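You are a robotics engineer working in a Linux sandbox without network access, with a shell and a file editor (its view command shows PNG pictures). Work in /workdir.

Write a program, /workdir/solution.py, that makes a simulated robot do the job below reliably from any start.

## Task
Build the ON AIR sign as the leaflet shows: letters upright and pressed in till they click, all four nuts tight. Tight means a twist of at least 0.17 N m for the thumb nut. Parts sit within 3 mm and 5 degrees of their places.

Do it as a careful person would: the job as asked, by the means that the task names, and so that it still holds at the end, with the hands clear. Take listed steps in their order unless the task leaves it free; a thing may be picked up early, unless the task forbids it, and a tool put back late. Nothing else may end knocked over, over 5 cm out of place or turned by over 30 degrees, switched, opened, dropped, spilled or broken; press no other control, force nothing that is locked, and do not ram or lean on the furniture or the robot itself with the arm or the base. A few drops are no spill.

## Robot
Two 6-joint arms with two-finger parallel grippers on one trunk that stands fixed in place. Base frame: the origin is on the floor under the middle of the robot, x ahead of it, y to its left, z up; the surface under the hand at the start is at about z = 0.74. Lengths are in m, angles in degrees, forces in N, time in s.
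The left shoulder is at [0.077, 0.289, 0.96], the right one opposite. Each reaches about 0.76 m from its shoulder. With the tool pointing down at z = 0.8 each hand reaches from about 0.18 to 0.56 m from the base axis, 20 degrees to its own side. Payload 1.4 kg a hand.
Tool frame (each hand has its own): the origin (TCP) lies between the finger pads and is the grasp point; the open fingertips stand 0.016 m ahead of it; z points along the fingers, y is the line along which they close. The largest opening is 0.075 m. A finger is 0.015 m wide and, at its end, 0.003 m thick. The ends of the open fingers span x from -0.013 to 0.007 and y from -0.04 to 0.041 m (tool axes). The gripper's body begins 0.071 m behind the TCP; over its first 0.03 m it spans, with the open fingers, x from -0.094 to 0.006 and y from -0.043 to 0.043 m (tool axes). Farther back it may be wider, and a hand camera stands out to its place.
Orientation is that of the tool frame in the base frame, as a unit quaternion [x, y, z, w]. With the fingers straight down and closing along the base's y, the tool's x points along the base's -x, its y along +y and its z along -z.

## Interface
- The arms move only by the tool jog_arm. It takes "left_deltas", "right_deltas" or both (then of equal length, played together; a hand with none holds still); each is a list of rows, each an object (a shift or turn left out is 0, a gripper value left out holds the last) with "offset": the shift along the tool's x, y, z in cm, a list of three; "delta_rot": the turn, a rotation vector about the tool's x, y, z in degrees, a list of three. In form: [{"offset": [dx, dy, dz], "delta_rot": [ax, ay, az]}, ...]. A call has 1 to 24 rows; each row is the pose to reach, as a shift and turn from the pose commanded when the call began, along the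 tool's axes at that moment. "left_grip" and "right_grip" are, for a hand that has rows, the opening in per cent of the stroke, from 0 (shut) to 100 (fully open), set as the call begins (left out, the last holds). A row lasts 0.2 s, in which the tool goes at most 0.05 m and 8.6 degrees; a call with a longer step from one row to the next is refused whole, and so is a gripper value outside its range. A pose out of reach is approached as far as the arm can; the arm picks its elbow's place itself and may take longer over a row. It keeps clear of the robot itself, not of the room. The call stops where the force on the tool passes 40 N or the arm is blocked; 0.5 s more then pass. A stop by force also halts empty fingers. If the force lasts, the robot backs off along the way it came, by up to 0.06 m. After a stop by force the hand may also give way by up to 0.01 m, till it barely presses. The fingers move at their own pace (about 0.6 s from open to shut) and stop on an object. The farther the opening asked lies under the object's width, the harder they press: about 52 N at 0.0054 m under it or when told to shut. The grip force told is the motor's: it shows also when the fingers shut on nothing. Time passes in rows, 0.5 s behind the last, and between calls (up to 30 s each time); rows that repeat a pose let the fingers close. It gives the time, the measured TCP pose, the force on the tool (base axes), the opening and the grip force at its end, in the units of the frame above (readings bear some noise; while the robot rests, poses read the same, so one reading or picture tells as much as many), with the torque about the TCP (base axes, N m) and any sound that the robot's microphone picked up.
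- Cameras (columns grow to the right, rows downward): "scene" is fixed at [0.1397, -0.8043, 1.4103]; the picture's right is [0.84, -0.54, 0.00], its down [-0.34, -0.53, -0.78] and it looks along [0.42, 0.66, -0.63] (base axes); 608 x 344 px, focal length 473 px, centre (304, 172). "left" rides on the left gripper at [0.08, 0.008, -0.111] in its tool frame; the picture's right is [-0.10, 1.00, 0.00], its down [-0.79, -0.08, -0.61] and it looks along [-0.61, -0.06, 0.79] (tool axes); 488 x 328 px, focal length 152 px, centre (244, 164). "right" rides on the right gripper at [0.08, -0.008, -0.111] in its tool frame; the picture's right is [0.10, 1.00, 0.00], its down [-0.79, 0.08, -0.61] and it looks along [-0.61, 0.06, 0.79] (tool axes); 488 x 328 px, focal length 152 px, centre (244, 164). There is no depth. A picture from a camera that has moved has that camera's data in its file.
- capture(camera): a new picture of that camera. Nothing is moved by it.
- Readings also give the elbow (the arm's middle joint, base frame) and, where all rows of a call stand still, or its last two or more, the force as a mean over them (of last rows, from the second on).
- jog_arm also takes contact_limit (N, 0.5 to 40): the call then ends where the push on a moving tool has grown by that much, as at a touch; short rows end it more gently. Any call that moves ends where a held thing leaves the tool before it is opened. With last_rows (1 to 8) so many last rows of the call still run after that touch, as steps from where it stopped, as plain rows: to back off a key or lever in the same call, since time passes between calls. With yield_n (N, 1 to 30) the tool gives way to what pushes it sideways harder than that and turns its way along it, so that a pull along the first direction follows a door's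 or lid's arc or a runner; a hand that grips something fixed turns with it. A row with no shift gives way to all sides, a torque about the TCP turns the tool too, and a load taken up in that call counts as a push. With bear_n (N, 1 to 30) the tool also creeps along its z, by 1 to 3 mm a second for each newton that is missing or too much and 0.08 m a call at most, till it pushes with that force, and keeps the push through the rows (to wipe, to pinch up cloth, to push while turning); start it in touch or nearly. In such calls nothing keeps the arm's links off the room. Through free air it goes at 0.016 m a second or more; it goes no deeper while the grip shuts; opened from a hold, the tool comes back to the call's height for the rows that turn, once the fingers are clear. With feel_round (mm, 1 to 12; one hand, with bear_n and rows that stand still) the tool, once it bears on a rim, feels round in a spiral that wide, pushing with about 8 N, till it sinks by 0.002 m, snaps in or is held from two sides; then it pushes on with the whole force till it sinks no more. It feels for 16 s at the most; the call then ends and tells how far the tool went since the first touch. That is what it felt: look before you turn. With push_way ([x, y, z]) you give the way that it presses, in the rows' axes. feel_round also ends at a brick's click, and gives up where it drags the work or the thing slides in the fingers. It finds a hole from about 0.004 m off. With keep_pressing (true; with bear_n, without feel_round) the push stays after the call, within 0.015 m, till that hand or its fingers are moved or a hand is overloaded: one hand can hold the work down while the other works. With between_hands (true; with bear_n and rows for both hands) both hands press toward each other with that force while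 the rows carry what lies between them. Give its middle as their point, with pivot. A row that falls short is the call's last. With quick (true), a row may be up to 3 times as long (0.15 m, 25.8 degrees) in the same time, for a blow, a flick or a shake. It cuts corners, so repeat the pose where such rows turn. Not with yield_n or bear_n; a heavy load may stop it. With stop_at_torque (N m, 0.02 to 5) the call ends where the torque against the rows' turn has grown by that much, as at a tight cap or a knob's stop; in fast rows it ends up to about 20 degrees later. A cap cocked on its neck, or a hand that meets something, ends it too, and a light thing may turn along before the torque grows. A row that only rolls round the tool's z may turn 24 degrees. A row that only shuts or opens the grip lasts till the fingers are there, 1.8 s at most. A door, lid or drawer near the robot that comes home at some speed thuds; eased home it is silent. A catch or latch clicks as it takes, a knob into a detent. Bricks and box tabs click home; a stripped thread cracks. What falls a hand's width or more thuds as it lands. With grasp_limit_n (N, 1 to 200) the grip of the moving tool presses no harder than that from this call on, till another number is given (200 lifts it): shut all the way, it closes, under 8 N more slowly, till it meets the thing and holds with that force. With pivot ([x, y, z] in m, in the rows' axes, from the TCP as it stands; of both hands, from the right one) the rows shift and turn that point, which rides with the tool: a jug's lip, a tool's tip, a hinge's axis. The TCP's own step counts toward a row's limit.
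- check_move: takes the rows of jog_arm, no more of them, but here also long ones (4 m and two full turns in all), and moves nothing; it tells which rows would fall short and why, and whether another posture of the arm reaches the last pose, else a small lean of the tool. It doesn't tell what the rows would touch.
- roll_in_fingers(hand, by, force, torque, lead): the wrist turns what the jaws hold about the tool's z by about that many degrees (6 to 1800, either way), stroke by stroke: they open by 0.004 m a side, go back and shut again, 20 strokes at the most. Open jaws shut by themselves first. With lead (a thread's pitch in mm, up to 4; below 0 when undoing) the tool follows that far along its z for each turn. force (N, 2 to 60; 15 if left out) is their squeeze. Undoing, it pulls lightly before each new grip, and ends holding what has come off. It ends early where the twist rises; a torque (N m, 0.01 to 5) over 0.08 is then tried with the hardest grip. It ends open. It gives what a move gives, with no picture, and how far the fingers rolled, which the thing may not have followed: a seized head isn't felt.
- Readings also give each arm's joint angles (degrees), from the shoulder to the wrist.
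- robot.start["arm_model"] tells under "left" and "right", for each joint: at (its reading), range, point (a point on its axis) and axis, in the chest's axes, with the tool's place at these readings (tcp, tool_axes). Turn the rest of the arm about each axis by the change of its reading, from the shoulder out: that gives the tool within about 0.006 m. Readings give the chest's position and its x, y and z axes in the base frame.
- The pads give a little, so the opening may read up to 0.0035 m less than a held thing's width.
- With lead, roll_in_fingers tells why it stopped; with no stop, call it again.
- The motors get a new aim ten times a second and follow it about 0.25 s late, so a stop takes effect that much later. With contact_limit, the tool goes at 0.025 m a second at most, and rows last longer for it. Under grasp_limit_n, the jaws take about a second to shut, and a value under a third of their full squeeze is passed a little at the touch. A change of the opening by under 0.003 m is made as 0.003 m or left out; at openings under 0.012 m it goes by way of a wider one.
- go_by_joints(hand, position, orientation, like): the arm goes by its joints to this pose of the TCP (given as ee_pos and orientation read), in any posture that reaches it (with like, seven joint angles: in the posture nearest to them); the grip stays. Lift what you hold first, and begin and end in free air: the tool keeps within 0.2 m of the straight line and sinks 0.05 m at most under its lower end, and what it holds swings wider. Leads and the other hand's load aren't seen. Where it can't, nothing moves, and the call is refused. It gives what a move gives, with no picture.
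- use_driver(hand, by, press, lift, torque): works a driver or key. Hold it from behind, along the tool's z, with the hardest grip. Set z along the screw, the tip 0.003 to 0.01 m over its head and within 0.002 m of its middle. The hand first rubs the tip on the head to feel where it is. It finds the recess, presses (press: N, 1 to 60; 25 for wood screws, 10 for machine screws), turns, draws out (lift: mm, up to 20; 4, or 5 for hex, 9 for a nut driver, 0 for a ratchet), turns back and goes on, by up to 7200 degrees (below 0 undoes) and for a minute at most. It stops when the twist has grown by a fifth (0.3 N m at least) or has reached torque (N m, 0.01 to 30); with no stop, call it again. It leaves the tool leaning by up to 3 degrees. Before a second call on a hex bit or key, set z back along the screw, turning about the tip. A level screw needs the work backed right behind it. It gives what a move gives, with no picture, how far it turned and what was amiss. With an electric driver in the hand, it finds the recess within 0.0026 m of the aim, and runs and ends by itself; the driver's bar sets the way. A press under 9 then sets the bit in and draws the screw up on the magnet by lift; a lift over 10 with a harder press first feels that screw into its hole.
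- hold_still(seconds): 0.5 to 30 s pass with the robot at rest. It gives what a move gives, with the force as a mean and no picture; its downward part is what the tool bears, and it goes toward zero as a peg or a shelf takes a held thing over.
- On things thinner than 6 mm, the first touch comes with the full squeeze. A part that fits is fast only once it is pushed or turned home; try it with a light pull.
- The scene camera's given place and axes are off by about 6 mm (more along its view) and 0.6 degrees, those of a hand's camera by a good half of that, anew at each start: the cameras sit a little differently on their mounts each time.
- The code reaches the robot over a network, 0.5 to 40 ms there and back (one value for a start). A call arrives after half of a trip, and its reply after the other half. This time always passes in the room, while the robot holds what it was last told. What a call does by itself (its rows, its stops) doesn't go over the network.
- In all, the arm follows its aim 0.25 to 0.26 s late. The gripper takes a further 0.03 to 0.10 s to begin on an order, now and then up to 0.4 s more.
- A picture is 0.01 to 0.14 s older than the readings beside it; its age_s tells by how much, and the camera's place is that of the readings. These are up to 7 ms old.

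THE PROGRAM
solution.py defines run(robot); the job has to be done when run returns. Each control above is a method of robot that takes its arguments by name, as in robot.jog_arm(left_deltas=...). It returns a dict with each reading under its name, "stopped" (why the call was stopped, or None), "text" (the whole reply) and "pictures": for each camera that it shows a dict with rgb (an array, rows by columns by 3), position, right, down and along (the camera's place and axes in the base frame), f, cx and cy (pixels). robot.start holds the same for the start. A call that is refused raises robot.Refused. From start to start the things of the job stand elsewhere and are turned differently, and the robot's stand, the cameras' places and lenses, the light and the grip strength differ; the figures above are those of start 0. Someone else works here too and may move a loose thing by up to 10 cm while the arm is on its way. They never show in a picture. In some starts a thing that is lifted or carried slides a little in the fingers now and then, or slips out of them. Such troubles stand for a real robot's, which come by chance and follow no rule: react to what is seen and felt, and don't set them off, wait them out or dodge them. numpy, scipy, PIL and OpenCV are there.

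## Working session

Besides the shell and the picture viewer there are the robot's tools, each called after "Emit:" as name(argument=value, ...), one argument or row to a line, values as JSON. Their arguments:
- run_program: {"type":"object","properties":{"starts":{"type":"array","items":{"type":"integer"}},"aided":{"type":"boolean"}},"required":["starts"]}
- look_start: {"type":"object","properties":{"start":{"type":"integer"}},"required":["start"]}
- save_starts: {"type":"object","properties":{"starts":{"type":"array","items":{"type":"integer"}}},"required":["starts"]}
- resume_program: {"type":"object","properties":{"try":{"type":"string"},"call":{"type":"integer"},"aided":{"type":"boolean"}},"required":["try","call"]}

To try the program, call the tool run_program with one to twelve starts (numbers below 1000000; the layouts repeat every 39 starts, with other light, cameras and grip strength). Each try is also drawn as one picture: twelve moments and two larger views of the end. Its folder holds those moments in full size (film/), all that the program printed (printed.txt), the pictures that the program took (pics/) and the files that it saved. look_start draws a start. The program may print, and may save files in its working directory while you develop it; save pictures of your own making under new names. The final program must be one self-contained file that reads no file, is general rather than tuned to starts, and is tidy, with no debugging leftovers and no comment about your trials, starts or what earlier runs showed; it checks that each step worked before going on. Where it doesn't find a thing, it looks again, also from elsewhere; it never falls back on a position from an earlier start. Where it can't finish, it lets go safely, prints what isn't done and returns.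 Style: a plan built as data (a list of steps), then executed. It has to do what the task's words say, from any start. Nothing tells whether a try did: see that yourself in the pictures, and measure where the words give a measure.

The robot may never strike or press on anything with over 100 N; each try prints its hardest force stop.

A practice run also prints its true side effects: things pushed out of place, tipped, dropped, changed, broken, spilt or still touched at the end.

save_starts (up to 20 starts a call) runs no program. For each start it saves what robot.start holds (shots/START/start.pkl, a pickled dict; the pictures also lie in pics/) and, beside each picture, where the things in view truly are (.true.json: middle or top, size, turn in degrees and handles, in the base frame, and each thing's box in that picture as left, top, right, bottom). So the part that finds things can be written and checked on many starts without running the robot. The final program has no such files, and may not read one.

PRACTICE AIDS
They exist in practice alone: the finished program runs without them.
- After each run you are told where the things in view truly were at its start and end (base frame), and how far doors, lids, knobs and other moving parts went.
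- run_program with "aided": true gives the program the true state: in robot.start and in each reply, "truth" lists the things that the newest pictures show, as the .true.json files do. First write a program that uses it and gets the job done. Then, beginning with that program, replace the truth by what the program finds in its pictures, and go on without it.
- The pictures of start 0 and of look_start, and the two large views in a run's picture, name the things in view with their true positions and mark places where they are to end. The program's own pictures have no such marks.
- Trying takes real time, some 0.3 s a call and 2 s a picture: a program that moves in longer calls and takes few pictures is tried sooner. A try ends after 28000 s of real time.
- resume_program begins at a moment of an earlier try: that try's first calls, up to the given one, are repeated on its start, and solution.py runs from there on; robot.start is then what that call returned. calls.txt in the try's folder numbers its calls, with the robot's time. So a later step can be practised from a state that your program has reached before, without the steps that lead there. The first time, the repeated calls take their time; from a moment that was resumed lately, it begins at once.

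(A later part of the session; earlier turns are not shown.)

```bash
cd /workdir && ls && cat build.py && diff -r src src_089 && echo same && wc -l src/*
```

```text
D.pkl
FE.pkl
G1.pkl
G2.pkl
R.pkl
S.pkl
W8.pkl
W8b.pkl
__pycache__
a1.py
build.py
c0.py
c1.py
c2.py
c3.py
c4.py
c5.py
c6.py
c7.py
c8.py
c9.py
cal_054_start21.pkl
cal_059_start11.pkl
cal_059_start14.pkl
cal_059_start15.pkl
cal_059_start2.pkl
cal_059_start5.pkl
cal_059_start7.pkl
cal_059_start8.pkl
cal_059_start9.pkl
cl.sh
core.py
core_old.py
dbg.py
dev.py
ds.py
e1.py
e10.py
e11.py
e12.py
e2.py
e3.py
e4.py
e5.py
e6.py
e7.py
e8.py
e9.py
ed.py
f1.py
g0.py
g1.py
g2.py
g3.py
g4.py
g5.py
g6.py
hl.sh
k0.py
kin.py
lay.py
lg.sh
mkshots.py
mont.py
n1.py
n2.py
pic.py
pics
pk.py
pk2.py
q1.py
q2.py
q3.py
q4.py
r1.py
r2.py
r3.py
r4.py
r5.py
rp.py
runs
s0.py
shots
sim.py
sl.sh
sol_071.py
sol_079.py
sol_086.py
sol_088.py
sol_089.py
solution.py
src
src_052
src_054
src_059
src_062
src_065
src_068
src_069
src_070
src_071
src_075
src_079
src_083
src_086
src_088
src_089
st.sh
start0
t1.py
t10.py
t2.py
t3.py
t4.py
t5.py
t6.py
t7.py
t8.py
t9.py
t_ed.py
tab.py
tv.py
u1.py
u10.py
u11.py
u12.py
u13.py
u14.py
u15.py
u16.py
u17.py
u18.py
u19.py
u2.py
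u20.py
u21.py
u22.py
u23.py
u24.py
u25.py
u26.py
u3.py
u4.py
u5.py
u6.py
u7.py
u8.py
u9.py
v
w1.py
w10.py
w11.py
w12.py
w13.py
w2.py
w3.py
w4.py
w5.py
w6.py
w7.py
w8.log
w8.py
w8b.py
w9.py
w9b.py
wrap.py
x1.py
x10.py
x11.py
x2.py
x3.py
x4.py
x5.py
x6.py
x7.py
x8.py
x9.py
xc.py
xl.py
xr.py
xs.py
y1.py
z1.py
z10.py
z11.py
z12.py
z13.py
z14.py
z15.py
z16.py
z17.py
z18.py
z19.py
z2.py
z20.py
z21.py
z22.py
z23.py
z24.py
z25.py
z26.py
z27.py
z28.py
z29.py
z3.py
z30.py
z31.py
z32.py
z33.py
z34.py
z35.py
z36.py
z37.py
z38.py
z39.py
z4.py
z40.py
z41.py
z42.py
z43.py
z44.py
z45.py
z46.py
z47.py
z48.py
z49.py
z5.py
z50.py
z51.py
z52.py
z53.py
z54.py
z6.py
z7.py
z8.py
z9.py
import glob,sys
src=''.join(open(f).read() for f in sorted(glob.glob('/workdir/src/*.py')))
open('/workdir/core.py','w').write(src)
if len(sys.argv)>1:
    open('/workdir/solution.py','w').write(src+(''.join('\n\n'+open(f).read() for f in sys.argv[1:]) if sys.argv[1]!='final' else ''))
    import subprocess,tempfile
    with tempfile.TemporaryDirectory() as d: print(subprocess.run([sys.executable,'-c','import runpy;runpy.run_path("/workdir/solution.py")["run"];print("import ok")'],cwd=d,capture_output=True,text=True,stderr=None) if 0 else subprocess.getoutput(f'cd {d} && {sys.executable} -c \'import runpy;runpy.run_path("/workdir/solution.py")["run"];print("import ok")\' 2>&1 | tail -4'))
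same
   293 src/a_geometry.py
   564 src/b_vision.py
   153 src/b_vision2.py
   334 src/c_arm.py
   295 src/d_bench.py
   187 src/e_route.py
   665 src/f_hands.py
   335 src/g_cover.py
    56 src/h_steps.py
    82 src/i_nuts.py
    44 src/z_plan.py
  3008 total
```

```bash
cd /workdir && cat src/i_nuts.py src/z_plan.py
```

```text
# ---------------------------------------------------------------------------------------------
# The thumb nuts: set on a stud's plain tip, run down stroke by stroke, then twisted tight
# ---------------------------------------------------------------------------------------------

STROKE_STEP = 7.2
TURNING_OPENING = 2 * RINGS["nut"].radius + 0.012
FREE_TURN = 360 * (THREAD_START - NUT_SEAT) / THREAD_PITCH
RUNNING_GRIP = 20
SNUG, TIGHT = 0.12, 0.28


def turning_way(hands, nut):
    """The arm that can best turn a nut on its stud, and its tool's poses along one stroke in the case's frame."""
    yaws, ways = np.arange(180, -180, -STROKE_STEP), []
    for arm, hold in itertools.product(hands.arms, holds_of("nut")):
        tools = nut.pose @ shift(z=-hold.lift) @ turn(Z, yaws) @ hold.pose
        costs = hands.costs(arm, hands.bench.case @ tools, TURNING_OPENING, nut, (0.002, 0.005, 1))
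        for steps in range(4, 21, 2):
            spans = (np.arange(len(yaws))[:, None] + np.arange(steps + 1)) % len(yaws)
            worst = costs[spans].max(axis=1)
            ways.append((worst.min() + len(yaws) / steps + abs(hold.pitch) / 5, arm, tools[spans[worst.argmin()]]))
    cost, *way = min(ways, key=lambda way: way[0])
    if not np.isfinite(cost):
        raise Setback("the nut cannot be turned where it is")
    return way


def turn_stroke(arm, tools, twists, by_feel):
    """Turns the gripped nut along a stroke, by feel in short steps if it may seat, and notes the twists
    on it. Returns the number of steps that were made."""
    path, made = arm.joints_for(shift(z=-0.0007) @ tools[1:]), 0
    while made < len(path) and (not made or twists[-1] < TIGHT):
        ahead = path[made:made + (len(path) if not by_feel else 2 if max(twists) < SNUG else 1)]
        if not arm.follow(ahead, trust=0.0, rest=1 + by_feel):
            raise Setback("the fingers were stopped while turning the nut")
        made += len(ahead)
        twists.append(arm.twist)
    return made


def tighten_nut(hands, nut, free_turn):
    """Turns a nut, after `free_turn` degrees by feel, until it has twice borne the twist that makes it tight."""
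    arm, stroke = turning_way(hands, nut)
    hands.travel(arm, hands.hover(arm, hands.bench.case @ stroke[0], 0.025), TURNING_OPENING)
    tools, turned, twists, firm = hands.look(arm)[1] @ stroke, 0.0, [0.0], 0
    arm.glide(tools[0])
    while turned < 1.5 * FREE_TURN:
        if (arm.miss(tools[0]) > 0.003).any() and not Descent(arm, tools[0]).alight((0.002, 0.002)):
            raise Setback("the fingers do not come round the nut")
        by_feel = turned + STROKE_STEP * len(tools) > free_turn or max(twists) > SNUG
        arm.grip(0, 200 if by_feel else RUNNING_GRIP)
        if abs(arm.opening - 2 * RINGS["nut"].radius) > 0.005:
            hands.bench.fitted.remove(nut)
            raise Setback("there is no nut between the fingers")
        made = turn_stroke(arm, tools, twists, by_feel)
        turned += STROKE_STEP * made
        firm = firm + 1 if twists[-1] >= TIGHT else 0
        arm.grip(TURNING_OPENING)
        if firm == 2:
            return arm.rise(0.03)
        arm.lead = arm.lead.clip(-LAG, LAG)
        arm.follow(arm.joints_for(tools[made - 1::-1]))
    raise Setback("the nut does not get tight")


def fit_nut(hands, stud):
    """Sets a nut on a stud, unless one is there already, and tightens it."""
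    seat = shift(*STUDS[stud], THREAD_START)
    nut, free_turn = hands.bench.fitted_at("nut", seat), 0.0
    if nut is None:
        arm, seat = hands.fetch("nut", seat)
        past_thread_start = THREAD_START - STUD_TOP - 0.0035
        descent = hands.lower(arm, seat, STUD_TOP - THREAD_START)
        if descent.sink((-0.008, -0.011), past_thread_start) < past_thread_start:
            arm.load.pose = arm.load.felt = arm.load.pose @ shift(z=RINGS["nut"].height) @ turn(Y, 180)
            raise Setback("the nut slides over the thread: it is upside down")
        hands.release(arm)
        nut, free_turn = Part("nut", seat), 0.95 * FREE_TURN
        hands.bench.fitted.append(nut)
    tighten_nut(hands, nut, free_turn)


# ---------------------------------------------------------------------------------------------
# The plan, in the order of the leaflet
# ---------------------------------------------------------------------------------------------

@dataclass(frozen=True)
class Step:
    title: str
    action: object
    arguments: tuple = ()


PLAN = ([Step("find the case and the parts", Hands.survey)] +
        [Step(f"press in the letter {letter}", fit_letter, (letter,)) for letter in POCKETS] +
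        [Step(f"put a sleeve on stud {stud + 1}", fit_sleeve, (stud,)) for stud in range(len(STUDS))] +
        [Step("lay the cover over the studs", fit_cover_on_studs)] +
        [Step(f"tighten a nut on stud {stud + 1}", fit_nut, (stud,)) for stud in range(len(STUDS))] +
        [Step("leave the cover's stand where it stood", return_stand)])
TRIES = 12


def carry_out(hands, step):
    """Tries a step, and after each setback frees the hands and looks round again. Tells whether it was done."""
    for attempt in range(TRIES):
        try:
            if attempt:
                hands.recover()
            step.action(hands, *step.arguments)
            return True
        except (Setback, hands.robot.Refused, ValueError) as setback:
            print(f"Setback ({step.title}): {setback}")
    return False


def run(robot):
    hands, left = Hands(robot), list(PLAN)
    while left and carry_out(hands, left[0]):
        left.pop(0)
    try:
        hands.finish()
    except (Setback, robot.Refused, ValueError) as setback:
        print(f"The hands are not back at rest: {setback}")
    print("Not done: " + "; ".join(step.title for step in left) if left else "The sign is built.")
```

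```bash
cd /workdir && python3 build.py final && cp solution.py sol_final_a.py && wc -l solution.py && grep -n -i -E "truth|pickle|open\(|np\.load|np\.save|imwrite|imread|start [0-9]|run [0-9]|trial|debug|TODO|XXX|earlier" solution.py | head -20; echo ---; sed -n 1,60p solution.py; echo ---; grep -n "print(" solution.py; awk 'length>120' solution.py | wc -l
```

```text
import ok
3008 solution.py
---
"""Builds the ON AIR sign: five letter tiles, four sleeves, the clear cover, four thumb nuts.

The hand cameras first calibrate both arms on the sign case and find the parts. Each part is then
picked, measured in the fingers, set on its place by sight and feel, and checked.
Poses are 4 x 4 matrices in the base frame; lengths are in metres and angles in degrees.
"""
import collections
import functools
import itertools
from dataclasses import dataclass

import cv2
import numpy as np
from scipy import ndimage, spatial, special
from scipy.spatial.transform import Rotation

# ---------------------------------------------------------------------------------------------
# Poses
# ---------------------------------------------------------------------------------------------

X, Y, Z = 0, 1, 2


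def turn(axis, degrees):
    """The pose (or poses) turned about one of the axes."""
    angle = np.radians(degrees)
    pose = np.zeros(np.shape(angle) + (4, 4))
    i, j = (axis + 1) % 3, (axis + 2) % 3
    pose[..., axis, axis] = pose[..., 3, 3] = 1.0
    pose[..., i, i] = pose[..., j, j] = np.cos(angle)
    pose[..., j, i], pose[..., i, j] = np.sin(angle), -np.sin(angle)
    return pose


def shift(x=0.0, y=0.0, z=0.0):
    pose = np.eye(4)
    pose[:3, 3] = x, y, z
    return pose


def frame(rotation, position):
    pose = shift(*position)
    pose[:3, :3] = rotation
    return pose


def small_motion(step):
    """The pose for three shifts followed by a rotation vector in degrees."""
    return frame(Rotation.from_rotvec(step[3:], degrees=True).as_matrix(), step[:3])


def as_step(pose):
    """The inverse of small_motion, for one pose or several."""
    rotation = Rotation.from_matrix(pose[..., :3, :3]).as_rotvec(degrees=True)
    return np.concatenate([pose[..., :3, 3], rotation], axis=-1)


def inverse(pose):
    return np.linalg.inv(pose)

---
2996:            print(f"Setback ({step.title}): {setback}")
3007:        print(f"The hands are not back at rest: {setback}")
3008:    print("Not done: " + "; ".join(step.title for step in left) if left else "The sign is built.")
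0
```

```bash
cd /workdir && grep -n "#" solution.py | grep -v -- "-----" | cut -c1-170
```

```text
18:# Poses
126:# The kit. Each part's origin is under its middle; x runs along the words, y up the letters.
198:# The arms as built. Joints: base, shoulder, elbow, wrist pitch, wrist yaw, wrist roll.
281:# A finger's outline in the tool frame, with y counted outward from its gripping face.
297:# Pictures, and fitting the outline of a known thing to them
861:# Rings that have fallen, and may lie anywhere and any way up
1014:# An arm: its true pose, and moves that allow for the friction in its joints
1017:# How an arm differs from its readings: the joints' offsets, their give per N m of the arm's own weight,
1018:# the slack in the base joint, and the misplacement of the arm's foot and of the tool.
1348:# What is known of the table, kept up to date from the pictures
1643:# Keeping the arms clear of things, and choosing how to hold a part
1830:# Looking round, travelling, picking up and putting down
1833:# Where the left tool goes to look round, as x, y, z, yaw and outward tilt. The first is its place of rest.
2495:# The cover: pinched by its top edge, leant on the far studs, let down on a finger, nudged home
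2830:# The steps of the leaflet
2886:# The thumb nuts: set on a stud's plain tip, run down stroke by stroke, then twisted tight
2968:# The plan, in the order of the leaflet
```

Emit:
run_program(
  starts=[230,231,232,233,196,199,208,212,217,220,222,225],
  aided=false,
)

```text
start 230: the program ran to its end; ended at 2139 s after 1095 calls; force stops 0; side effects: none; picture: runs/090_start230/film.png
truly, at the start (base frame, m): sign case middle [0.352, -0.083, 0.768], turned -91.0 degrees; spacer sleeve middle [0.472, -0.097, 0.75], turned 65.0 degrees; spacer sleeve middle [0.45, -0.374, 0.75], turned -83.0 degrees; spacer sleeve middle [0.557, -0.16, 0.75], turned 122.0 degrees; spacer sleeve middle [0.477, -0.267, 0.75], turned 133.0 degrees; clear cover middle [0.641, -0.096, 0.802], turned -101.0 degrees; red letter tile middle [0.539, 0.339, 0.749], turned -99.0 degrees; orange letter tile middle [0.519, 0.008, 0.749], turned 109.0 degrees; yellow letter tile middle [0.486, 0.123, 0.749], turned -105.0 degrees; green letter tile middle [0.474, 0.237, 0.749], turned -28.0 degrees; blue letter tile middle [0.575, 0.141, 0.749], turned 146.0 degrees; thumb nut middle [0.523, -0.095, 0.747], turned 161.0 degrees; thumb nut middle [0.623, -0.319, 0.747], turned -3.0 degrees; thumb nut middle [0.472, -0.214, 0.747], turned 158.0 degrees; thumb nut middle [0.346, -0.388, 0.747], turned 55.0 degrees
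truly, at the end (base frame, m): sign case middle [0.354, -0.082, 0.768], turned -92.0 degrees; spacer sleeve middle [0.385, -0.245, 0.771], turned 76.0 degrees; spacer sleeve middle [0.395, 0.078, 0.771], turned 80.0 degrees; spacer sleeve middle [0.314, -0.243, 0.771], turned 14.0 degrees; spacer sleeve middle [0.324, 0.08, 0.771], turned -141.0 degrees; clear cover middle [0.355, -0.081, 0.783], turned -92.0 degrees; red letter tile middle [0.358, 0.034, 0.766], turned 88.0 degrees; orange letter tile middle [0.356, -0.018, 0.766], turned 88.0 degrees; yellow letter tile middle [0.354, -0.094, 0.766], turned -92.0 degrees; green letter tile middle [0.352, -0.146, 0.766], turned -91.0 degrees; blue letter tile middle [0.351, -0.198, 0.766], turned -92.0 degrees; thumb nut middle [0.385, -0.245, 0.793], turned -128.0 degrees; thumb nut middle [0.314, -0.243, 0.793], turned -53.0 degrees; thumb nut middle [0.323, 0.081, 0.793], turned 139.0 degrees; thumb nut middle [0.395, 0.078, 0.793], turned -8.0 degrees
Setback (press in the letter R): the R is not where it was
Setback (tighten a nut on stud 4): the arm was stopped on its way: stopped in row 6 (right hand): the held thing left the tool; the commanded pose is now the measured one
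The sign is built.

start 231: the program ran to its end; ended at 1899 s after 957 calls; force stops 0; side effects: none; picture: runs/090_start231/film.png
truly, at the start (base frame, m): sign case middle [0.355, -0.203, 0.768], turned -98.0 degrees; spacer sleeve middle [0.496, -0.333, 0.75], turned -46.0 degrees; spacer sleeve middle [0.475, -0.45, 0.75], turned 70.0 degrees; spacer sleeve middle [0.273, -0.421, 0.75], turned -114.0 degrees; spacer sleeve middle [0.522, -0.491, 0.75], turned 39.0 degrees; clear cover middle [0.497, -0.108, 0.802], turned -94.0 degrees; red letter tile middle [0.46, 0.29, 0.749], turned -46.0 degrees; orange letter tile middle [0.273, 0.213, 0.749], turned 42.0 degrees; yellow letter tile middle [0.572, 0.111, 0.749], turned 33.0 degrees; green letter tile middle [0.363, 0.134, 0.749], turned 142.0 degrees; blue letter tile middle [0.492, 0.141, 0.749], turned 129.0 degrees; thumb nut middle [0.552, -0.341, 0.747], turned -92.0 degrees; thumb nut middle [0.388, -0.506, 0.747], turned 103.0 degrees; thumb nut middle [0.519, -0.427, 0.747], turned -112.0 degrees; thumb nut middle [0.344, -0.421, 0.747], turned 168.0 degrees; cover stand middle [0.497, -0.108, 0.752], turned -94.0 degrees
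truly, at the end (base frame, m): sign case middle [0.354, -0.203, 0.768], turned -98.0 degrees; spacer sleeve middle [0.412, -0.047, 0.771], turned 153.0 degrees; spacer sleeve middle [0.342, -0.037, 0.771], turned -16.0 degrees; clear cover middle [0.354, -0.203, 0.783], turned -98.0 degrees; red letter tile middle [0.37, -0.088, 0.766], turned -98.0 degrees; orange letter tile middle [0.363, -0.139, 0.766], turned 82.0 degrees; yellow letter tile middle [0.352, -0.215, 0.766], turned -98.0 degrees; green letter tile middle [0.345, -0.266, 0.766], turned -98.0 degrees; blue letter tile middle [0.338, -0.318, 0.766], turned -97.0 degrees; thumb nut middle [0.296, -0.358, 0.793], turned 175.0 degrees; thumb nut middle [0.412, -0.047, 0.793], turned 153.0 degrees; thumb nut middle [0.341, -0.037, 0.793], turned -88.0 degrees; thumb nut middle [0.367, -0.368, 0.793], turned -156.0 degrees; cover stand middle [0.496, -0.108, 0.752], turned -94.0 degrees
Setback (press in the letter R): the R is not where it was
The sign is built.

start 232: the program ran to its end; ended at 1970 s after 1010 calls; force stops 0; side effects: none; picture: runs/090_start232/film.png
truly, at the start (base frame, m): sign case middle [0.47, -0.072, 0.768], turned -88.0 degrees; spacer sleeve middle [0.278, -0.032, 0.75], turned 29.0 degrees; spacer sleeve middle [0.598, -0.357, 0.75], turned -51.0 degrees; spacer sleeve middle [0.344, -0.444, 0.75], turned 96.0 degrees; spacer sleeve middle [0.559, -0.292, 0.75], turned 156.0 degrees; clear cover middle [0.599, -0.126, 0.802], turned -89.0 degrees; red letter tile middle [0.307, 0.115, 0.749], turned 165.0 degrees; orange letter tile middle [0.382, 0.32, 0.749], turned 74.0 degrees; yellow letter tile middle [0.534, 0.152, 0.749],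 turned 102.0 degrees; green letter tile middle [0.367, -0.105, 0.749], turned -87.0 degrees; blue letter tile middle [0.341, 0.037, 0.749], turned -118.0 degrees; thumb nut middle [0.34, -0.206, 0.747], turned -6.0 degrees; thumb nut middle [0.635, -0.413, 0.747], turned 17.0 degrees; thumb nut middle [0.497, -0.404, 0.747], turned -179.0 degrees; thumb nut middle [0.48, -0.532, 0.747], turned -80.0 degrees; cover stand middle [0.599, -0.126, 0.752], turned -89.0 degrees
truly, at the end (base frame, m): sign case middle [0.47, -0.071, 0.768], turned -88.0 degrees; spacer sleeve middle [0.499, 0.092, 0.771], turned -14.0 degrees; spacer sleeve middle [0.429, 0.089, 0.771], turned 156.0 degrees; spacer sleeve middle [0.439, -0.234, 0.771], turned -81.0 degrees; clear cover middle [0.469, -0.071, 0.783], turned -88.0 degrees; red letter tile middle [0.466, 0.045, 0.766], turned 92.0 degrees; orange letter tile middle [0.467, -0.007, 0.766], turned -88.0 degrees; yellow letter tile middle [0.47, -0.083, 0.766], turned -88.0 degrees; green letter tile middle [0.472, -0.135, 0.766], turned -88.0 degrees; blue letter tile middle [0.474, -0.187, 0.766], turned -88.0 degrees; thumb nut middle [0.5, 0.092, 0.793], turned -38.0 degrees; thumb nut middle [0.439, -0.234, 0.793], turned -176.0 degrees; thumb nut middle [0.428, 0.089, 0.793], turned -22.0 degrees
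Setback (tighten a nut on stud 2): the nut is not where it was
The sign is built.

start 233: the program ran to its end; ended at 3069 s after 2653 calls; force stops 0; side effects: ns nut1 on the floor; picture: runs/090_start233/film.png
truly, at the start (base frame, m): sign case middle [0.455, -0.1, 0.768], turned -90.0 degrees; spacer sleeve middle [0.293, -0.053, 0.75], turned -39.0 degrees; spacer sleeve middle [0.279, -0.33, 0.75], turned -157.0 degrees; spacer sleeve middle [0.497, -0.422, 0.75], turned -10.0 degrees; spacer sleeve middle [0.453, -0.527, 0.75], turned 94.0 degrees; clear cover middle [0.609, -0.097, 0.802], turned -97.0 degrees; red letter tile middle [0.418, 0.171, 0.749], turned -131.0 degrees; orange letter tile middle [0.659, 0.21, 0.749], turned -151.0 degrees; yellow letter tile middle [0.332, 0.183, 0.749], turned -117.0 degrees; green letter tile middle [0.501, 0.264, 0.749], turned -8.0 degrees; blue letter tile middle [0.313, -0.149, 0.749], turned -163.0 degrees; thumb nut middle [0.398, -0.39, 0.747], turned -34.0 degrees; thumb nut middle [0.337, -0.24, 0.747], turned 84.0 degrees; thumb nut middle [0.345, -0.328, 0.747], turned 57.0 degrees; thumb nut middle [0.5, -0.466, 0.747], turned 15.0 degrees; cover stand middle [0.609, -0.097, 0.752], turned -97.0 degrees
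truly, at the end (base frame, m): sign case middle [0.297, -0.084, 0.768], turned -97.0 degrees; spacer sleeve middle [0.353, 0.072, 0.771], turned -90.0 degrees; spacer sleeve middle [0.241, -0.241, 0.771], turned -120.0 degrees; spacer sleeve middle [0.313, -0.249, 0.771], turned 71.0 degrees; spacer sleeve middle [0.28, 0.081, 0.771], turned 60.0 degrees; clear cover middle [0.319, -0.089, 0.795], turned -97.0 degrees; red letter tile middle [0.311, 0.031, 0.766], turned -97.0 degrees; orange letter tile middle [0.305, -0.021, 0.766], turned 83.0 degrees; yellow letter tile middle [0.296, -0.096, 0.766], turned -97.0 degrees; green letter tile middle [0.289, -0.148, 0.766], turned -98.0 degrees; blue letter tile middle [0.283, -0.199, 0.766], turned -97.0 degrees; thumb nut middle [0.398, -0.39, 0.747], turned -34.0 degrees; thumb nut middle [0.345, -0.328, 0.747], turned 57.0 degrees; thumb nut middle [0.5, -0.466, 0.747], turned 15.0 degrees; cover stand middle [0.607, -0.098, 0.752], turned -96.0 degrees
Setback (lay the cover over the studs): the cover is not seen over the studs
Setback (lay the cover over the studs): the cover does not drop over the studs
Setback (lay the cover over the studs): the cover is not seen over the studs
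Setback (lay the cover over the studs): the cover is not seen over the studs
Setback (lay the cover over the studs): the cover is not seen over the studs
Setback (lay the cover over the studs): the cover is not seen over the studs
Setback (lay the cover over the studs): the cover does not drop over the studs
Setback (lay the cover over the studs): the cover is not seen over the studs
Setback (lay the cover over the studs): the cover is not seen over the studs
Setback (lay the cover over the studs): no clear way
Setback (lay the cover over the studs): no clear way
Setback (lay the cover over the studs): no clear way
The hands are not back at rest: no clear way
Not done: lay the cover over the studs; tighten a nut on stud 1; tighten a nut on stud 2; tighten a nut on stud 3; tighten a nut on stud 4; leave the cover's stand where it stood

start 196: the program ran to its end; ended at 2102 s after 1068 calls; force stops 0; side effects: none; picture: runs/090_start196/film.png
truly, at the start (base frame, m): sign case middle [0.38, 0.078, 0.768], turned 91.0 degrees; spacer sleeve middle [0.544, -0.006, 0.75], turned -109.0 degrees; spacer sleeve middle [0.39, -0.141, 0.75], turned -105.0 degrees; spacer sleeve middle [0.685, -0.145, 0.75], turned -55.0 degrees; spacer sleeve middle [0.239, -0.2, 0.75], turned -16.0 degrees; clear cover middle [0.495, 0.132, 0.802], turned -86.0 degrees; red letter tile middle [0.364, 0.366, 0.749], turned 157.0 degrees; orange letter tile middle [0.475, 0.523, 0.749], turned 161.0 degrees; yellow letter tile middle [0.269, 0.441, 0.749], turned -160.0 degrees; green letter tile middle [0.6, 0.241, 0.749], turned 173.0 degrees; blue letter tile middle [0.58, 0.34, 0.749], turned 37.0 degrees; thumb nut middle [0.55, -0.052, 0.747],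 turned -68.0 degrees; thumb nut middle [0.296, -0.331, 0.747], turned -96.0 degrees; thumb nut middle [0.496, -0.161, 0.747], turned -159.0 degrees; thumb nut middle [0.389, -0.2, 0.747], turned -60.0 degrees; cover stand middle [0.495, 0.132, 0.752], turned -86.0 degrees
truly, at the end (base frame, m): sign case middle [0.379, 0.078, 0.768], turned 91.0 degrees; spacer sleeve middle [0.411, 0.241, 0.771], turned 71.0 degrees; spacer sleeve middle [0.346, -0.084, 0.771], turned -80.0 degrees; spacer sleeve middle [0.34, 0.24, 0.771], turned -12.0 degrees; spacer sleeve middle [0.417, -0.083, 0.771], turned -8.0 degrees; clear cover middle [0.378, 0.078, 0.783], turned -89.0 degrees; red letter tile middle [0.381, -0.038, 0.766], turned 91.0 degrees; orange letter tile middle [0.38, 0.014, 0.766], turned 91.0 degrees; yellow letter tile middle [0.379, 0.09, 0.766], turned 91.0 degrees; green letter tile middle [0.378, 0.142, 0.766], turned 91.0 degrees; blue letter tile middle [0.377, 0.194, 0.766], turned 91.0 degrees; thumb nut middle [0.34, 0.24, 0.793], turned 25.0 degrees; thumb nut middle [0.418, -0.083, 0.793], turned -79.0 degrees; thumb nut middle [0.412, 0.241, 0.793], turned -57.0 degrees; thumb nut middle [0.346, -0.084, 0.793], turned -55.0 degrees; cover stand middle [0.478, 0.133, 0.752], turned -87.0 degrees
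Setback (press in the letter R): the R is not where it was
The sign is built.

start 199: the program ran to its end; ended at 2054 s after 1038 calls; force stops 0; side effects: none; picture: runs/090_start199/film.png
truly, at the start (base frame, m): sign case middle [0.37, 0.048, 0.768], turned -90.0 degrees; spacer sleeve middle [0.569, -0.164, 0.75], turned -127.0 degrees; spacer sleeve middle [0.24, -0.082, 0.75], turned -135.0 degrees; spacer sleeve middle [0.554, -0.11, 0.75], turned 138.0 degrees; spacer sleeve middle [0.489, -0.334, 0.75], turned -36.0 degrees; clear cover middle [0.481, 0.023, 0.802], turned -88.0 degrees; red letter tile middle [0.284, 0.444, 0.749], turned 63.0 degrees; orange letter tile middle [0.226, 0.134, 0.749], turned -59.0 degrees; yellow letter tile middle [0.584, 0.132, 0.749], turned 50.0 degrees; green letter tile middle [0.401, 0.443, 0.749], turned -87.0 degrees; blue letter tile middle [0.274, 0.284, 0.749], turned 135.0 degrees; thumb nut middle [0.466, -0.208, 0.747], turned -131.0 degrees; thumb nut middle [0.609, -0.119, 0.747], turned -109.0 degrees; thumb nut middle [0.302, -0.238, 0.747], turned 102.0 degrees; thumb nut middle [0.388, -0.248, 0.747], turned 20.0 degrees; cover stand middle [0.481, 0.023, 0.752], turned -88.0 degrees
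truly, at the end (base frame, m): sign case middle [0.37, 0.048, 0.768], turned -90.0 degrees; spacer sleeve middle [0.336, -0.114, 0.771], turned -37.0 degrees; spacer sleeve middle [0.404, 0.21, 0.771], turned -158.0 degrees; spacer sleeve middle [0.333, 0.211, 0.771], turned -26.0 degrees; spacer sleeve middle [0.406, -0.113, 0.771], turned 56.0 degrees; clear cover middle [0.369, 0.047, 0.783], turned -90.0 degrees; red letter tile middle [0.369, 0.164, 0.766], turned -90.0 degrees; orange letter tile middle [0.37, 0.112, 0.766], turned -90.0 degrees; yellow letter tile middle [0.37, 0.036, 0.766], turned -90.0 degrees; green letter tile middle [0.37, -0.016, 0.766], turned 90.0 degrees; blue letter tile middle [0.371, -0.068, 0.766], turned -89.0 degrees; thumb nut middle [0.333, 0.21, 0.793], turned -50.0 degrees; thumb nut middle [0.405, 0.211, 0.793], turned -11.0 degrees; thumb nut middle [0.407, -0.113, 0.793], turned 100.0 degrees; thumb nut middle [0.335, -0.114, 0.793], turned 17.0 degrees
Setback (press in the letter O): the O is not where it was
The sign is built.

start 208: the program ran to its end; ended at 2109 s after 1117 calls; force stops 0; side effects: none; picture: runs/090_start208/film.png
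truly, at the start (base frame, m): sign case middle [0.521, -0.105, 0.768], turned -90.0 degrees; spacer sleeve middle [0.515, -0.525, 0.75], turned -71.0 degrees; spacer sleeve middle [0.362, -0.525, 0.75], turned -145.0 degrees; spacer sleeve middle [0.373, -0.162, 0.75], turned 170.0 degrees; spacer sleeve middle [0.416, -0.24, 0.75], turned 140.0 degrees; clear cover middle [0.634, -0.113, 0.802], turned -91.0 degrees; red letter tile middle [0.345, 0.118, 0.749], turned 7.0 degrees; orange letter tile middle [0.717, 0.037, 0.749], turned 107.0 degrees; yellow letter tile middle [0.405, -0.035, 0.749], turned -7.0 degrees; green letter tile middle [0.43, 0.209, 0.749], turned 60.0 degrees; blue letter tile middle [0.526, 0.214, 0.749], turned -34.0 degrees; thumb nut middle [0.4, -0.337, 0.747], turned 6.0 degrees; thumb nut middle [0.547, -0.413, 0.747], turned -32.0 degrees; thumb nut middle [0.718, -0.06, 0.747], turned 52.0 degrees; thumb nut middle [0.414, -0.395, 0.747], turned -136.0 degrees; cover stand middle [0.634, -0.113, 0.752], turned -91.0 degrees
truly, at the end (base frame, m): sign case middle [0.519, -0.106, 0.768], turned -91.0 degrees; spacer sleeve middle [0.559, 0.055, 0.771], turned -158.0 degrees; spacer sleeve middle [0.486, 0.056, 0.771], turned 34.0 degrees; clear cover middle [0.519, -0.106, 0.783], turned -91.0 degrees; red letter tile middle [0.522, 0.01, 0.766], turned 88.0 degrees; orange letter tile middle [0.521, -0.042, 0.766], turned -91.0 degrees; yellow letter tile middle [0.519, -0.118, 0.766], turned -92.0 degrees; green letter tile middle [0.518, -0.17, 0.766], turned 89.0 degrees; blue letter tile middle [0.517, -0.222, 0.766], turned -91.0 degrees; thumb nut middle [0.559, 0.055, 0.793], turned 125.0 degrees; thumb nut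 middle [0.552, -0.269, 0.793], turned -38.0 degrees; thumb nut middle [0.48, -0.267, 0.793], turned -44.0 degrees; thumb nut middle [0.487, 0.057, 0.793], turned -145.0 degrees
The sign is built.

start 212: the program ran to its end; ended at 2151 s after 1137 calls; force stops 0; side effects: none; picture: runs/090_start212/film.png
truly, at the start (base frame, m): sign case middle [0.495, 0.094, 0.768], turned -90.0 degrees; spacer sleeve middle [0.392, -0.185, 0.75], turned 152.0 degrees; spacer sleeve middle [0.65, -0.135, 0.75], turned -118.0 degrees; spacer sleeve middle [0.491, -0.365, 0.75], turned -93.0 degrees; spacer sleeve middle [0.574, -0.18, 0.75], turned -125.0 degrees; clear cover middle [0.601, 0.102, 0.802], turned -87.0 degrees; red letter tile middle [0.358, 0.514, 0.749], turned 147.0 degrees; orange letter tile middle [0.566, 0.391, 0.749], turned 77.0 degrees; yellow letter tile middle [0.454, 0.359, 0.749], turned 89.0 degrees; green letter tile middle [0.718, 0.294, 0.749], turned 127.0 degrees; blue letter tile middle [0.363, 0.089, 0.749], turned 75.0 degrees; thumb nut middle [0.346, -0.162, 0.747], turned -146.0 degrees; thumb nut middle [0.358, -0.086, 0.747], turned 175.0 degrees; thumb nut middle [0.715, 0.121, 0.747], turned 95.0 degrees; thumb nut middle [0.496, -0.163, 0.747], turned -146.0 degrees; cover stand middle [0.601, 0.102, 0.752], turned -87.0 degrees
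truly, at the end (base frame, m): sign case middle [0.495, 0.094, 0.768], turned -90.0 degrees; spacer sleeve middle [0.459, 0.255, 0.771], turned -134.0 degrees; spacer sleeve middle [0.531, 0.256, 0.771], turned -131.0 degrees; spacer sleeve middle [0.53, -0.069, 0.771], turned -148.0 degrees; spacer sleeve middle [0.459, -0.068, 0.771], turned -17.0 degrees; clear cover middle [0.494, 0.094, 0.783], turned -90.0 degrees; red letter tile middle [0.496, 0.21, 0.766], turned 90.0 degrees; orange letter tile middle [0.495, 0.158, 0.766], turned -90.0 degrees; yellow letter tile middle [0.495, 0.082, 0.766], turned -90.0 degrees; green letter tile middle [0.495, 0.03, 0.766], turned 90.0 degrees; blue letter tile middle [0.495, -0.022, 0.766], turned -90.0 degrees; thumb nut middle [0.46, 0.256, 0.793], turned -103.0 degrees; thumb nut middle [0.532, 0.256, 0.793], turned -140.0 degrees; thumb nut middle [0.459, -0.068, 0.793], turned 51.0 degrees; thumb nut middle [0.531, -0.068, 0.793], turned -41.0 degrees
The sign is built.

start 217: the program ran to its end; ended at 1987 s after 1025 calls; force stops 0; side effects: none; picture: runs/090_start217/film.png
truly, at the start (base frame, m): sign case middle [0.397, 0.036, 0.768], turned -86.0 degrees; spacer sleeve middle [0.602, -0.304, 0.75], turned -89.0 degrees; spacer sleeve middle [0.252, -0.259, 0.75], turned 53.0 degrees; spacer sleeve middle [0.3, -0.093, 0.75], turned 154.0 degrees; spacer sleeve middle [0.28, -0.148, 0.75], turned -146.0 degrees; clear cover middle [0.518, -0.011, 0.802], turned -90.0 degrees; red letter tile middle [0.621, 0.295, 0.749], turned -157.0 degrees; orange letter tile middle [0.672, 0.088, 0.749], turned 162.0 degrees; yellow letter tile middle [0.489, 0.426, 0.749],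 turned 98.0 degrees; green letter tile middle [0.332, 0.42, 0.749], turned -160.0 degrees; blue letter tile middle [0.258, 0.098, 0.749], turned -22.0 degrees; thumb nut middle [0.321, -0.237, 0.747], turned -158.0 degrees; thumb nut middle [0.46, -0.251, 0.747], turned -138.0 degrees; thumb nut middle [0.575, -0.231, 0.747], turned 92.0 degrees; thumb nut middle [0.587, -0.123, 0.747], turned -90.0 degrees; cover stand middle [0.518, -0.011, 0.752], turned -90.0 degrees
truly, at the end (base frame, m): sign case middle [0.397, 0.037, 0.768], turned -87.0 degrees; spacer sleeve middle [0.37, -0.128, 0.771], turned -71.0 degrees; spacer sleeve middle [0.441, -0.123, 0.771], turned 80.0 degrees; spacer sleeve middle [0.424, 0.201, 0.771], turned -132.0 degrees; spacer sleeve middle [0.352, 0.196, 0.771], turned 172.0 degrees; clear cover middle [0.397, 0.036, 0.783], turned -87.0 degrees; red letter tile middle [0.391, 0.152, 0.766], turned 93.0 degrees; orange letter tile middle [0.394, 0.101, 0.766], turned 93.0 degrees; yellow letter tile middle [0.398, 0.025, 0.766], turned -87.0 degrees; green letter tile middle [0.401, -0.027, 0.766], turned 93.0 degrees; blue letter tile middle [0.404, -0.079, 0.766], turned -87.0 degrees; thumb nut middle [0.352, 0.196, 0.793], turned -8.0 degrees; thumb nut middle [0.442, -0.123, 0.793], turned -143.0 degrees; thumb nut middle [0.37, -0.127, 0.793], turned -10.0 degrees; thumb nut middle [0.424, 0.2, 0.793], turned -2.0 degrees
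The sign is built.

start 220: the program ran to its end; ended at 2269 s after 1192 calls; force stops 0; side effects: none; picture: runs/090_start220/film.png
truly, at the start (base frame, m): sign case middle [0.456, -0.107, 0.768], turned 92.0 degrees; spacer sleeve middle [0.357, -0.139, 0.75], turned -7.0 degrees; spacer sleeve middle [0.613, -0.438, 0.75], turned -97.0 degrees; spacer sleeve middle [0.362, -0.445, 0.75], turned 135.0 degrees; spacer sleeve middle [0.701, -0.292, 0.75], turned -170.0 degrees; clear cover middle [0.6, -0.074, 0.802], turned -88.0 degrees; red letter tile middle [0.544, 0.291, 0.749], turned 133.0 degrees; orange letter tile middle [0.49, 0.207, 0.749], turned 2.0 degrees; yellow letter tile middle [0.71, -0.033, 0.749], turned -30.0 degrees; green letter tile middle [0.343, 0.024, 0.749], turned -48.0 degrees; blue letter tile middle [0.375, 0.144, 0.749], turned -111.0 degrees; thumb nut middle [0.559, -0.462, 0.747], turned -110.0 degrees; thumb nut middle [0.404, -0.4, 0.747], turned 125.0 degrees; thumb nut middle [0.67, 0.1, 0.747], turned 154.0 degrees; thumb nut middle [0.569, -0.395, 0.747], turned -92.0 degrees
truly, at the end (base frame, m): sign case middle [0.457, -0.106, 0.768], turned 91.0 degrees; spacer sleeve middle [0.497, -0.267, 0.771], turned -35.0 degrees; spacer sleeve middle [0.417, 0.055, 0.771], turned -38.0 degrees; spacer sleeve middle [0.425, -0.27, 0.771], turned 156.0 degrees; spacer sleeve middle [0.488, 0.057, 0.771], turned 175.0 degrees; clear cover middle [0.457, -0.105, 0.783], turned -89.0 degrees; red letter tile middle [0.459, -0.222, 0.766], turned 91.0 degrees; orange letter tile middle [0.458, -0.17, 0.766], turned 91.0 degrees; yellow letter tile middle [0.456, -0.094, 0.766], turned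 91.0 degrees; green letter tile middle [0.455, -0.042, 0.766], turned -89.0 degrees; blue letter tile middle [0.454, 0.01, 0.766], turned 91.0 degrees; thumb nut middle [0.417, 0.055, 0.793], turned -42.0 degrees; thumb nut middle [0.425, -0.269, 0.793], turned 125.0 degrees; thumb nut middle [0.489, 0.057, 0.793], turned 13.0 degrees; thumb nut middle [0.497, -0.267, 0.793], turned 5.0 degrees
Setback (press in the letter O): the O is not where it was
The sign is built.

start 222: the program ran to its end; ended at 2478 s after 1256 calls; force stops 0; side effects: none; picture: runs/090_start222/film.png
truly, at the start (base frame, m): sign case middle [0.367, -0.071, 0.768], turned -90.0 degrees; spacer sleeve middle [0.515, -0.233, 0.75], turned 10.0 degrees; spacer sleeve middle [0.304, -0.287, 0.75], turned -121.0 degrees; spacer sleeve middle [0.4, -0.428, 0.75], turned 0.0 degrees; spacer sleeve middle [0.268, -0.34, 0.75], turned 142.0 degrees; clear cover middle [0.499, -0.012, 0.802], turned -88.0 degrees; red letter tile middle [0.378, 0.413, 0.749], turned 106.0 degrees; orange letter tile middle [0.578, 0.12, 0.749], turned -12.0 degrees; yellow letter tile middle [0.403, 0.277, 0.749], turned 89.0 degrees; green letter tile middle [0.24, 0.181, 0.749], turned -24.0 degrees; blue letter tile middle [0.314, 0.315, 0.749], turned -2.0 degrees; thumb nut middle [0.246, -0.238, 0.747], turned -124.0 degrees; thumb nut middle [0.345, -0.369, 0.747], turned 157.0 degrees; thumb nut middle [0.504, -0.486, 0.747], turned -121.0 degrees; thumb nut middle [0.4, -0.348, 0.747], turned 10.0 degrees; cover stand middle [0.499, -0.012, 0.752], turned -88.0 degrees
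truly, at the end (base frame, m): sign case middle [0.368, -0.071, 0.768], turned -91.0 degrees; spacer sleeve middle [0.329, -0.233, 0.771], turned 39.0 degrees; spacer sleeve middle [0.334, 0.09, 0.771], turned -113.0 degrees; spacer sleeve middle [0.406, 0.09, 0.771], turned 52.0 degrees; spacer sleeve middle [0.403, -0.234, 0.771], turned 173.0 degrees; clear cover middle [0.369, -0.072, 0.783], turned -91.0 degrees; red letter tile middle [0.369, 0.045, 0.766], turned 89.0 degrees; orange letter tile middle [0.369, -0.007, 0.766], turned -91.0 degrees; yellow letter tile middle [0.368, -0.083, 0.766], turned -91.0 degrees; green letter tile middle [0.367, -0.135, 0.766], turned 90.0 degrees; blue letter tile middle [0.366, -0.187, 0.766], turned -91.0 degrees; thumb nut middle [0.402, -0.234, 0.793], turned 174.0 degrees; thumb nut middle [0.406, 0.09, 0.793], turned 91.0 degrees; thumb nut middle [0.33, -0.233, 0.793], turned 18.0 degrees; thumb nut middle [0.334, 0.091, 0.793], turned -11.0 degrees
Setback (press in the letter O): the O is not where it was
Setback (press in the letter O): the fallen O is not where it was
Setback (press in the letter A): the A has not clicked
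Setback (press in the letter A): the arm was stopped on its way: stopped in row 8 (right hand): the held thing left the tool; the commanded pose is now the measured one
Setback (press in the letter A): the arm was stopped on its way: stopped in row 11 (left hand): the held thing left the tool; the commanded pose is now the measured one
Setback (lay the cover over the studs): the arm was stopped on its way: None
Setback (tighten a nut on stud 4): the arm was stopped on its way: stopped in row 7 (right hand): the held thing left the tool; the commanded pose is now the measured one
The sign is built.

start 225: the program ran to its end; ended at 2783 s after 1415 calls; force stops 0; side effects: none; picture: runs/090_start225/film.png
truly, at the start (base frame, m): sign case middle [0.468, 0.024, 0.768], turned -87.0 degrees; spacer sleeve middle [0.478, -0.204, 0.75], turned 38.0 degrees; spacer sleeve middle [0.543, -0.202, 0.75], turned -119.0 degrees; spacer sleeve middle [0.542, -0.287, 0.75], turned -44.0 degrees; spacer sleeve middle [0.347, -0.291, 0.75], turned -81.0 degrees; clear cover middle [0.575, 0.007, 0.802], turned -90.0 degrees; red letter tile middle [0.374, 0.264, 0.749], turned -100.0 degrees; orange letter tile middle [0.325, -0.043, 0.749], turned -64.0 degrees; yellow letter tile middle [0.661, 0.035, 0.749], turned 142.0 degrees; green letter tile middle [0.415, 0.439, 0.749], turned -91.0 degrees; blue letter tile middle [0.728, 0.245, 0.749], turned -124.0 degrees; thumb nut middle [0.296, -0.126, 0.747], turned 148.0 degrees; thumb nut middle [0.298, -0.211, 0.747], turned -54.0 degrees; thumb nut middle [0.587, -0.255, 0.747], turned -103.0 degrees; thumb nut middle [0.625, -0.125, 0.747], turned 11.0 degrees; cover stand middle [0.575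, 0.007, 0.752], turned -90.0 degrees
truly, at the end (base frame, m): sign case middle [0.468, 0.024, 0.768], turned -87.0 degrees; spacer sleeve middle [0.495, 0.188, 0.771], turned 39.0 degrees; spacer sleeve middle [0.423, 0.184, 0.771], turned 10.0 degrees; spacer sleeve middle [0.44, -0.14, 0.771], turned -30.0 degrees; spacer sleeve middle [0.513, -0.135, 0.771], turned -7.0 degrees; clear cover middle [0.468, 0.025, 0.783], turned -87.0 degrees; red letter tile middle [0.462, 0.14, 0.766], turned -87.0 degrees; orange letter tile middle [0.465, 0.088, 0.766], turned -87.0 degrees; yellow letter tile middle [0.469, 0.012, 0.766], turned -87.0 degrees; green letter tile middle [0.471, -0.04, 0.766], turned 93.0 degrees; blue letter tile middle [0.474, -0.092, 0.766], turned -87.0 degrees; thumb nut middle [0.496, 0.188, 0.793], turned -97.0 degrees; thumb nut middle [0.424, 0.184, 0.793], turned 82.0 degrees; thumb nut middle [0.512, -0.136, 0.793], turned -158.0 degrees; thumb nut middle [0.441, -0.14, 0.793], turned 5.0 degrees
Setback (press in the letter R): the cover is not in the fingers
Setback (press in the letter R): the R is not where it was
Setback (press in the letter R): the cover has been moved
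Setback (lay the cover over the studs): the cover is not where it was
Setback (tighten a nut on stud 2): the arm was stopped on its way: stopped in row 8 (left hand): the held thing left the tool; the commanded pose is now the measured one
Setback (tighten a nut on stud 4): the arm was stopped on its way: stopped in row 6 (right hand): the held thing left the tool; the commanded pose is now the measured one
The sign is built.
```

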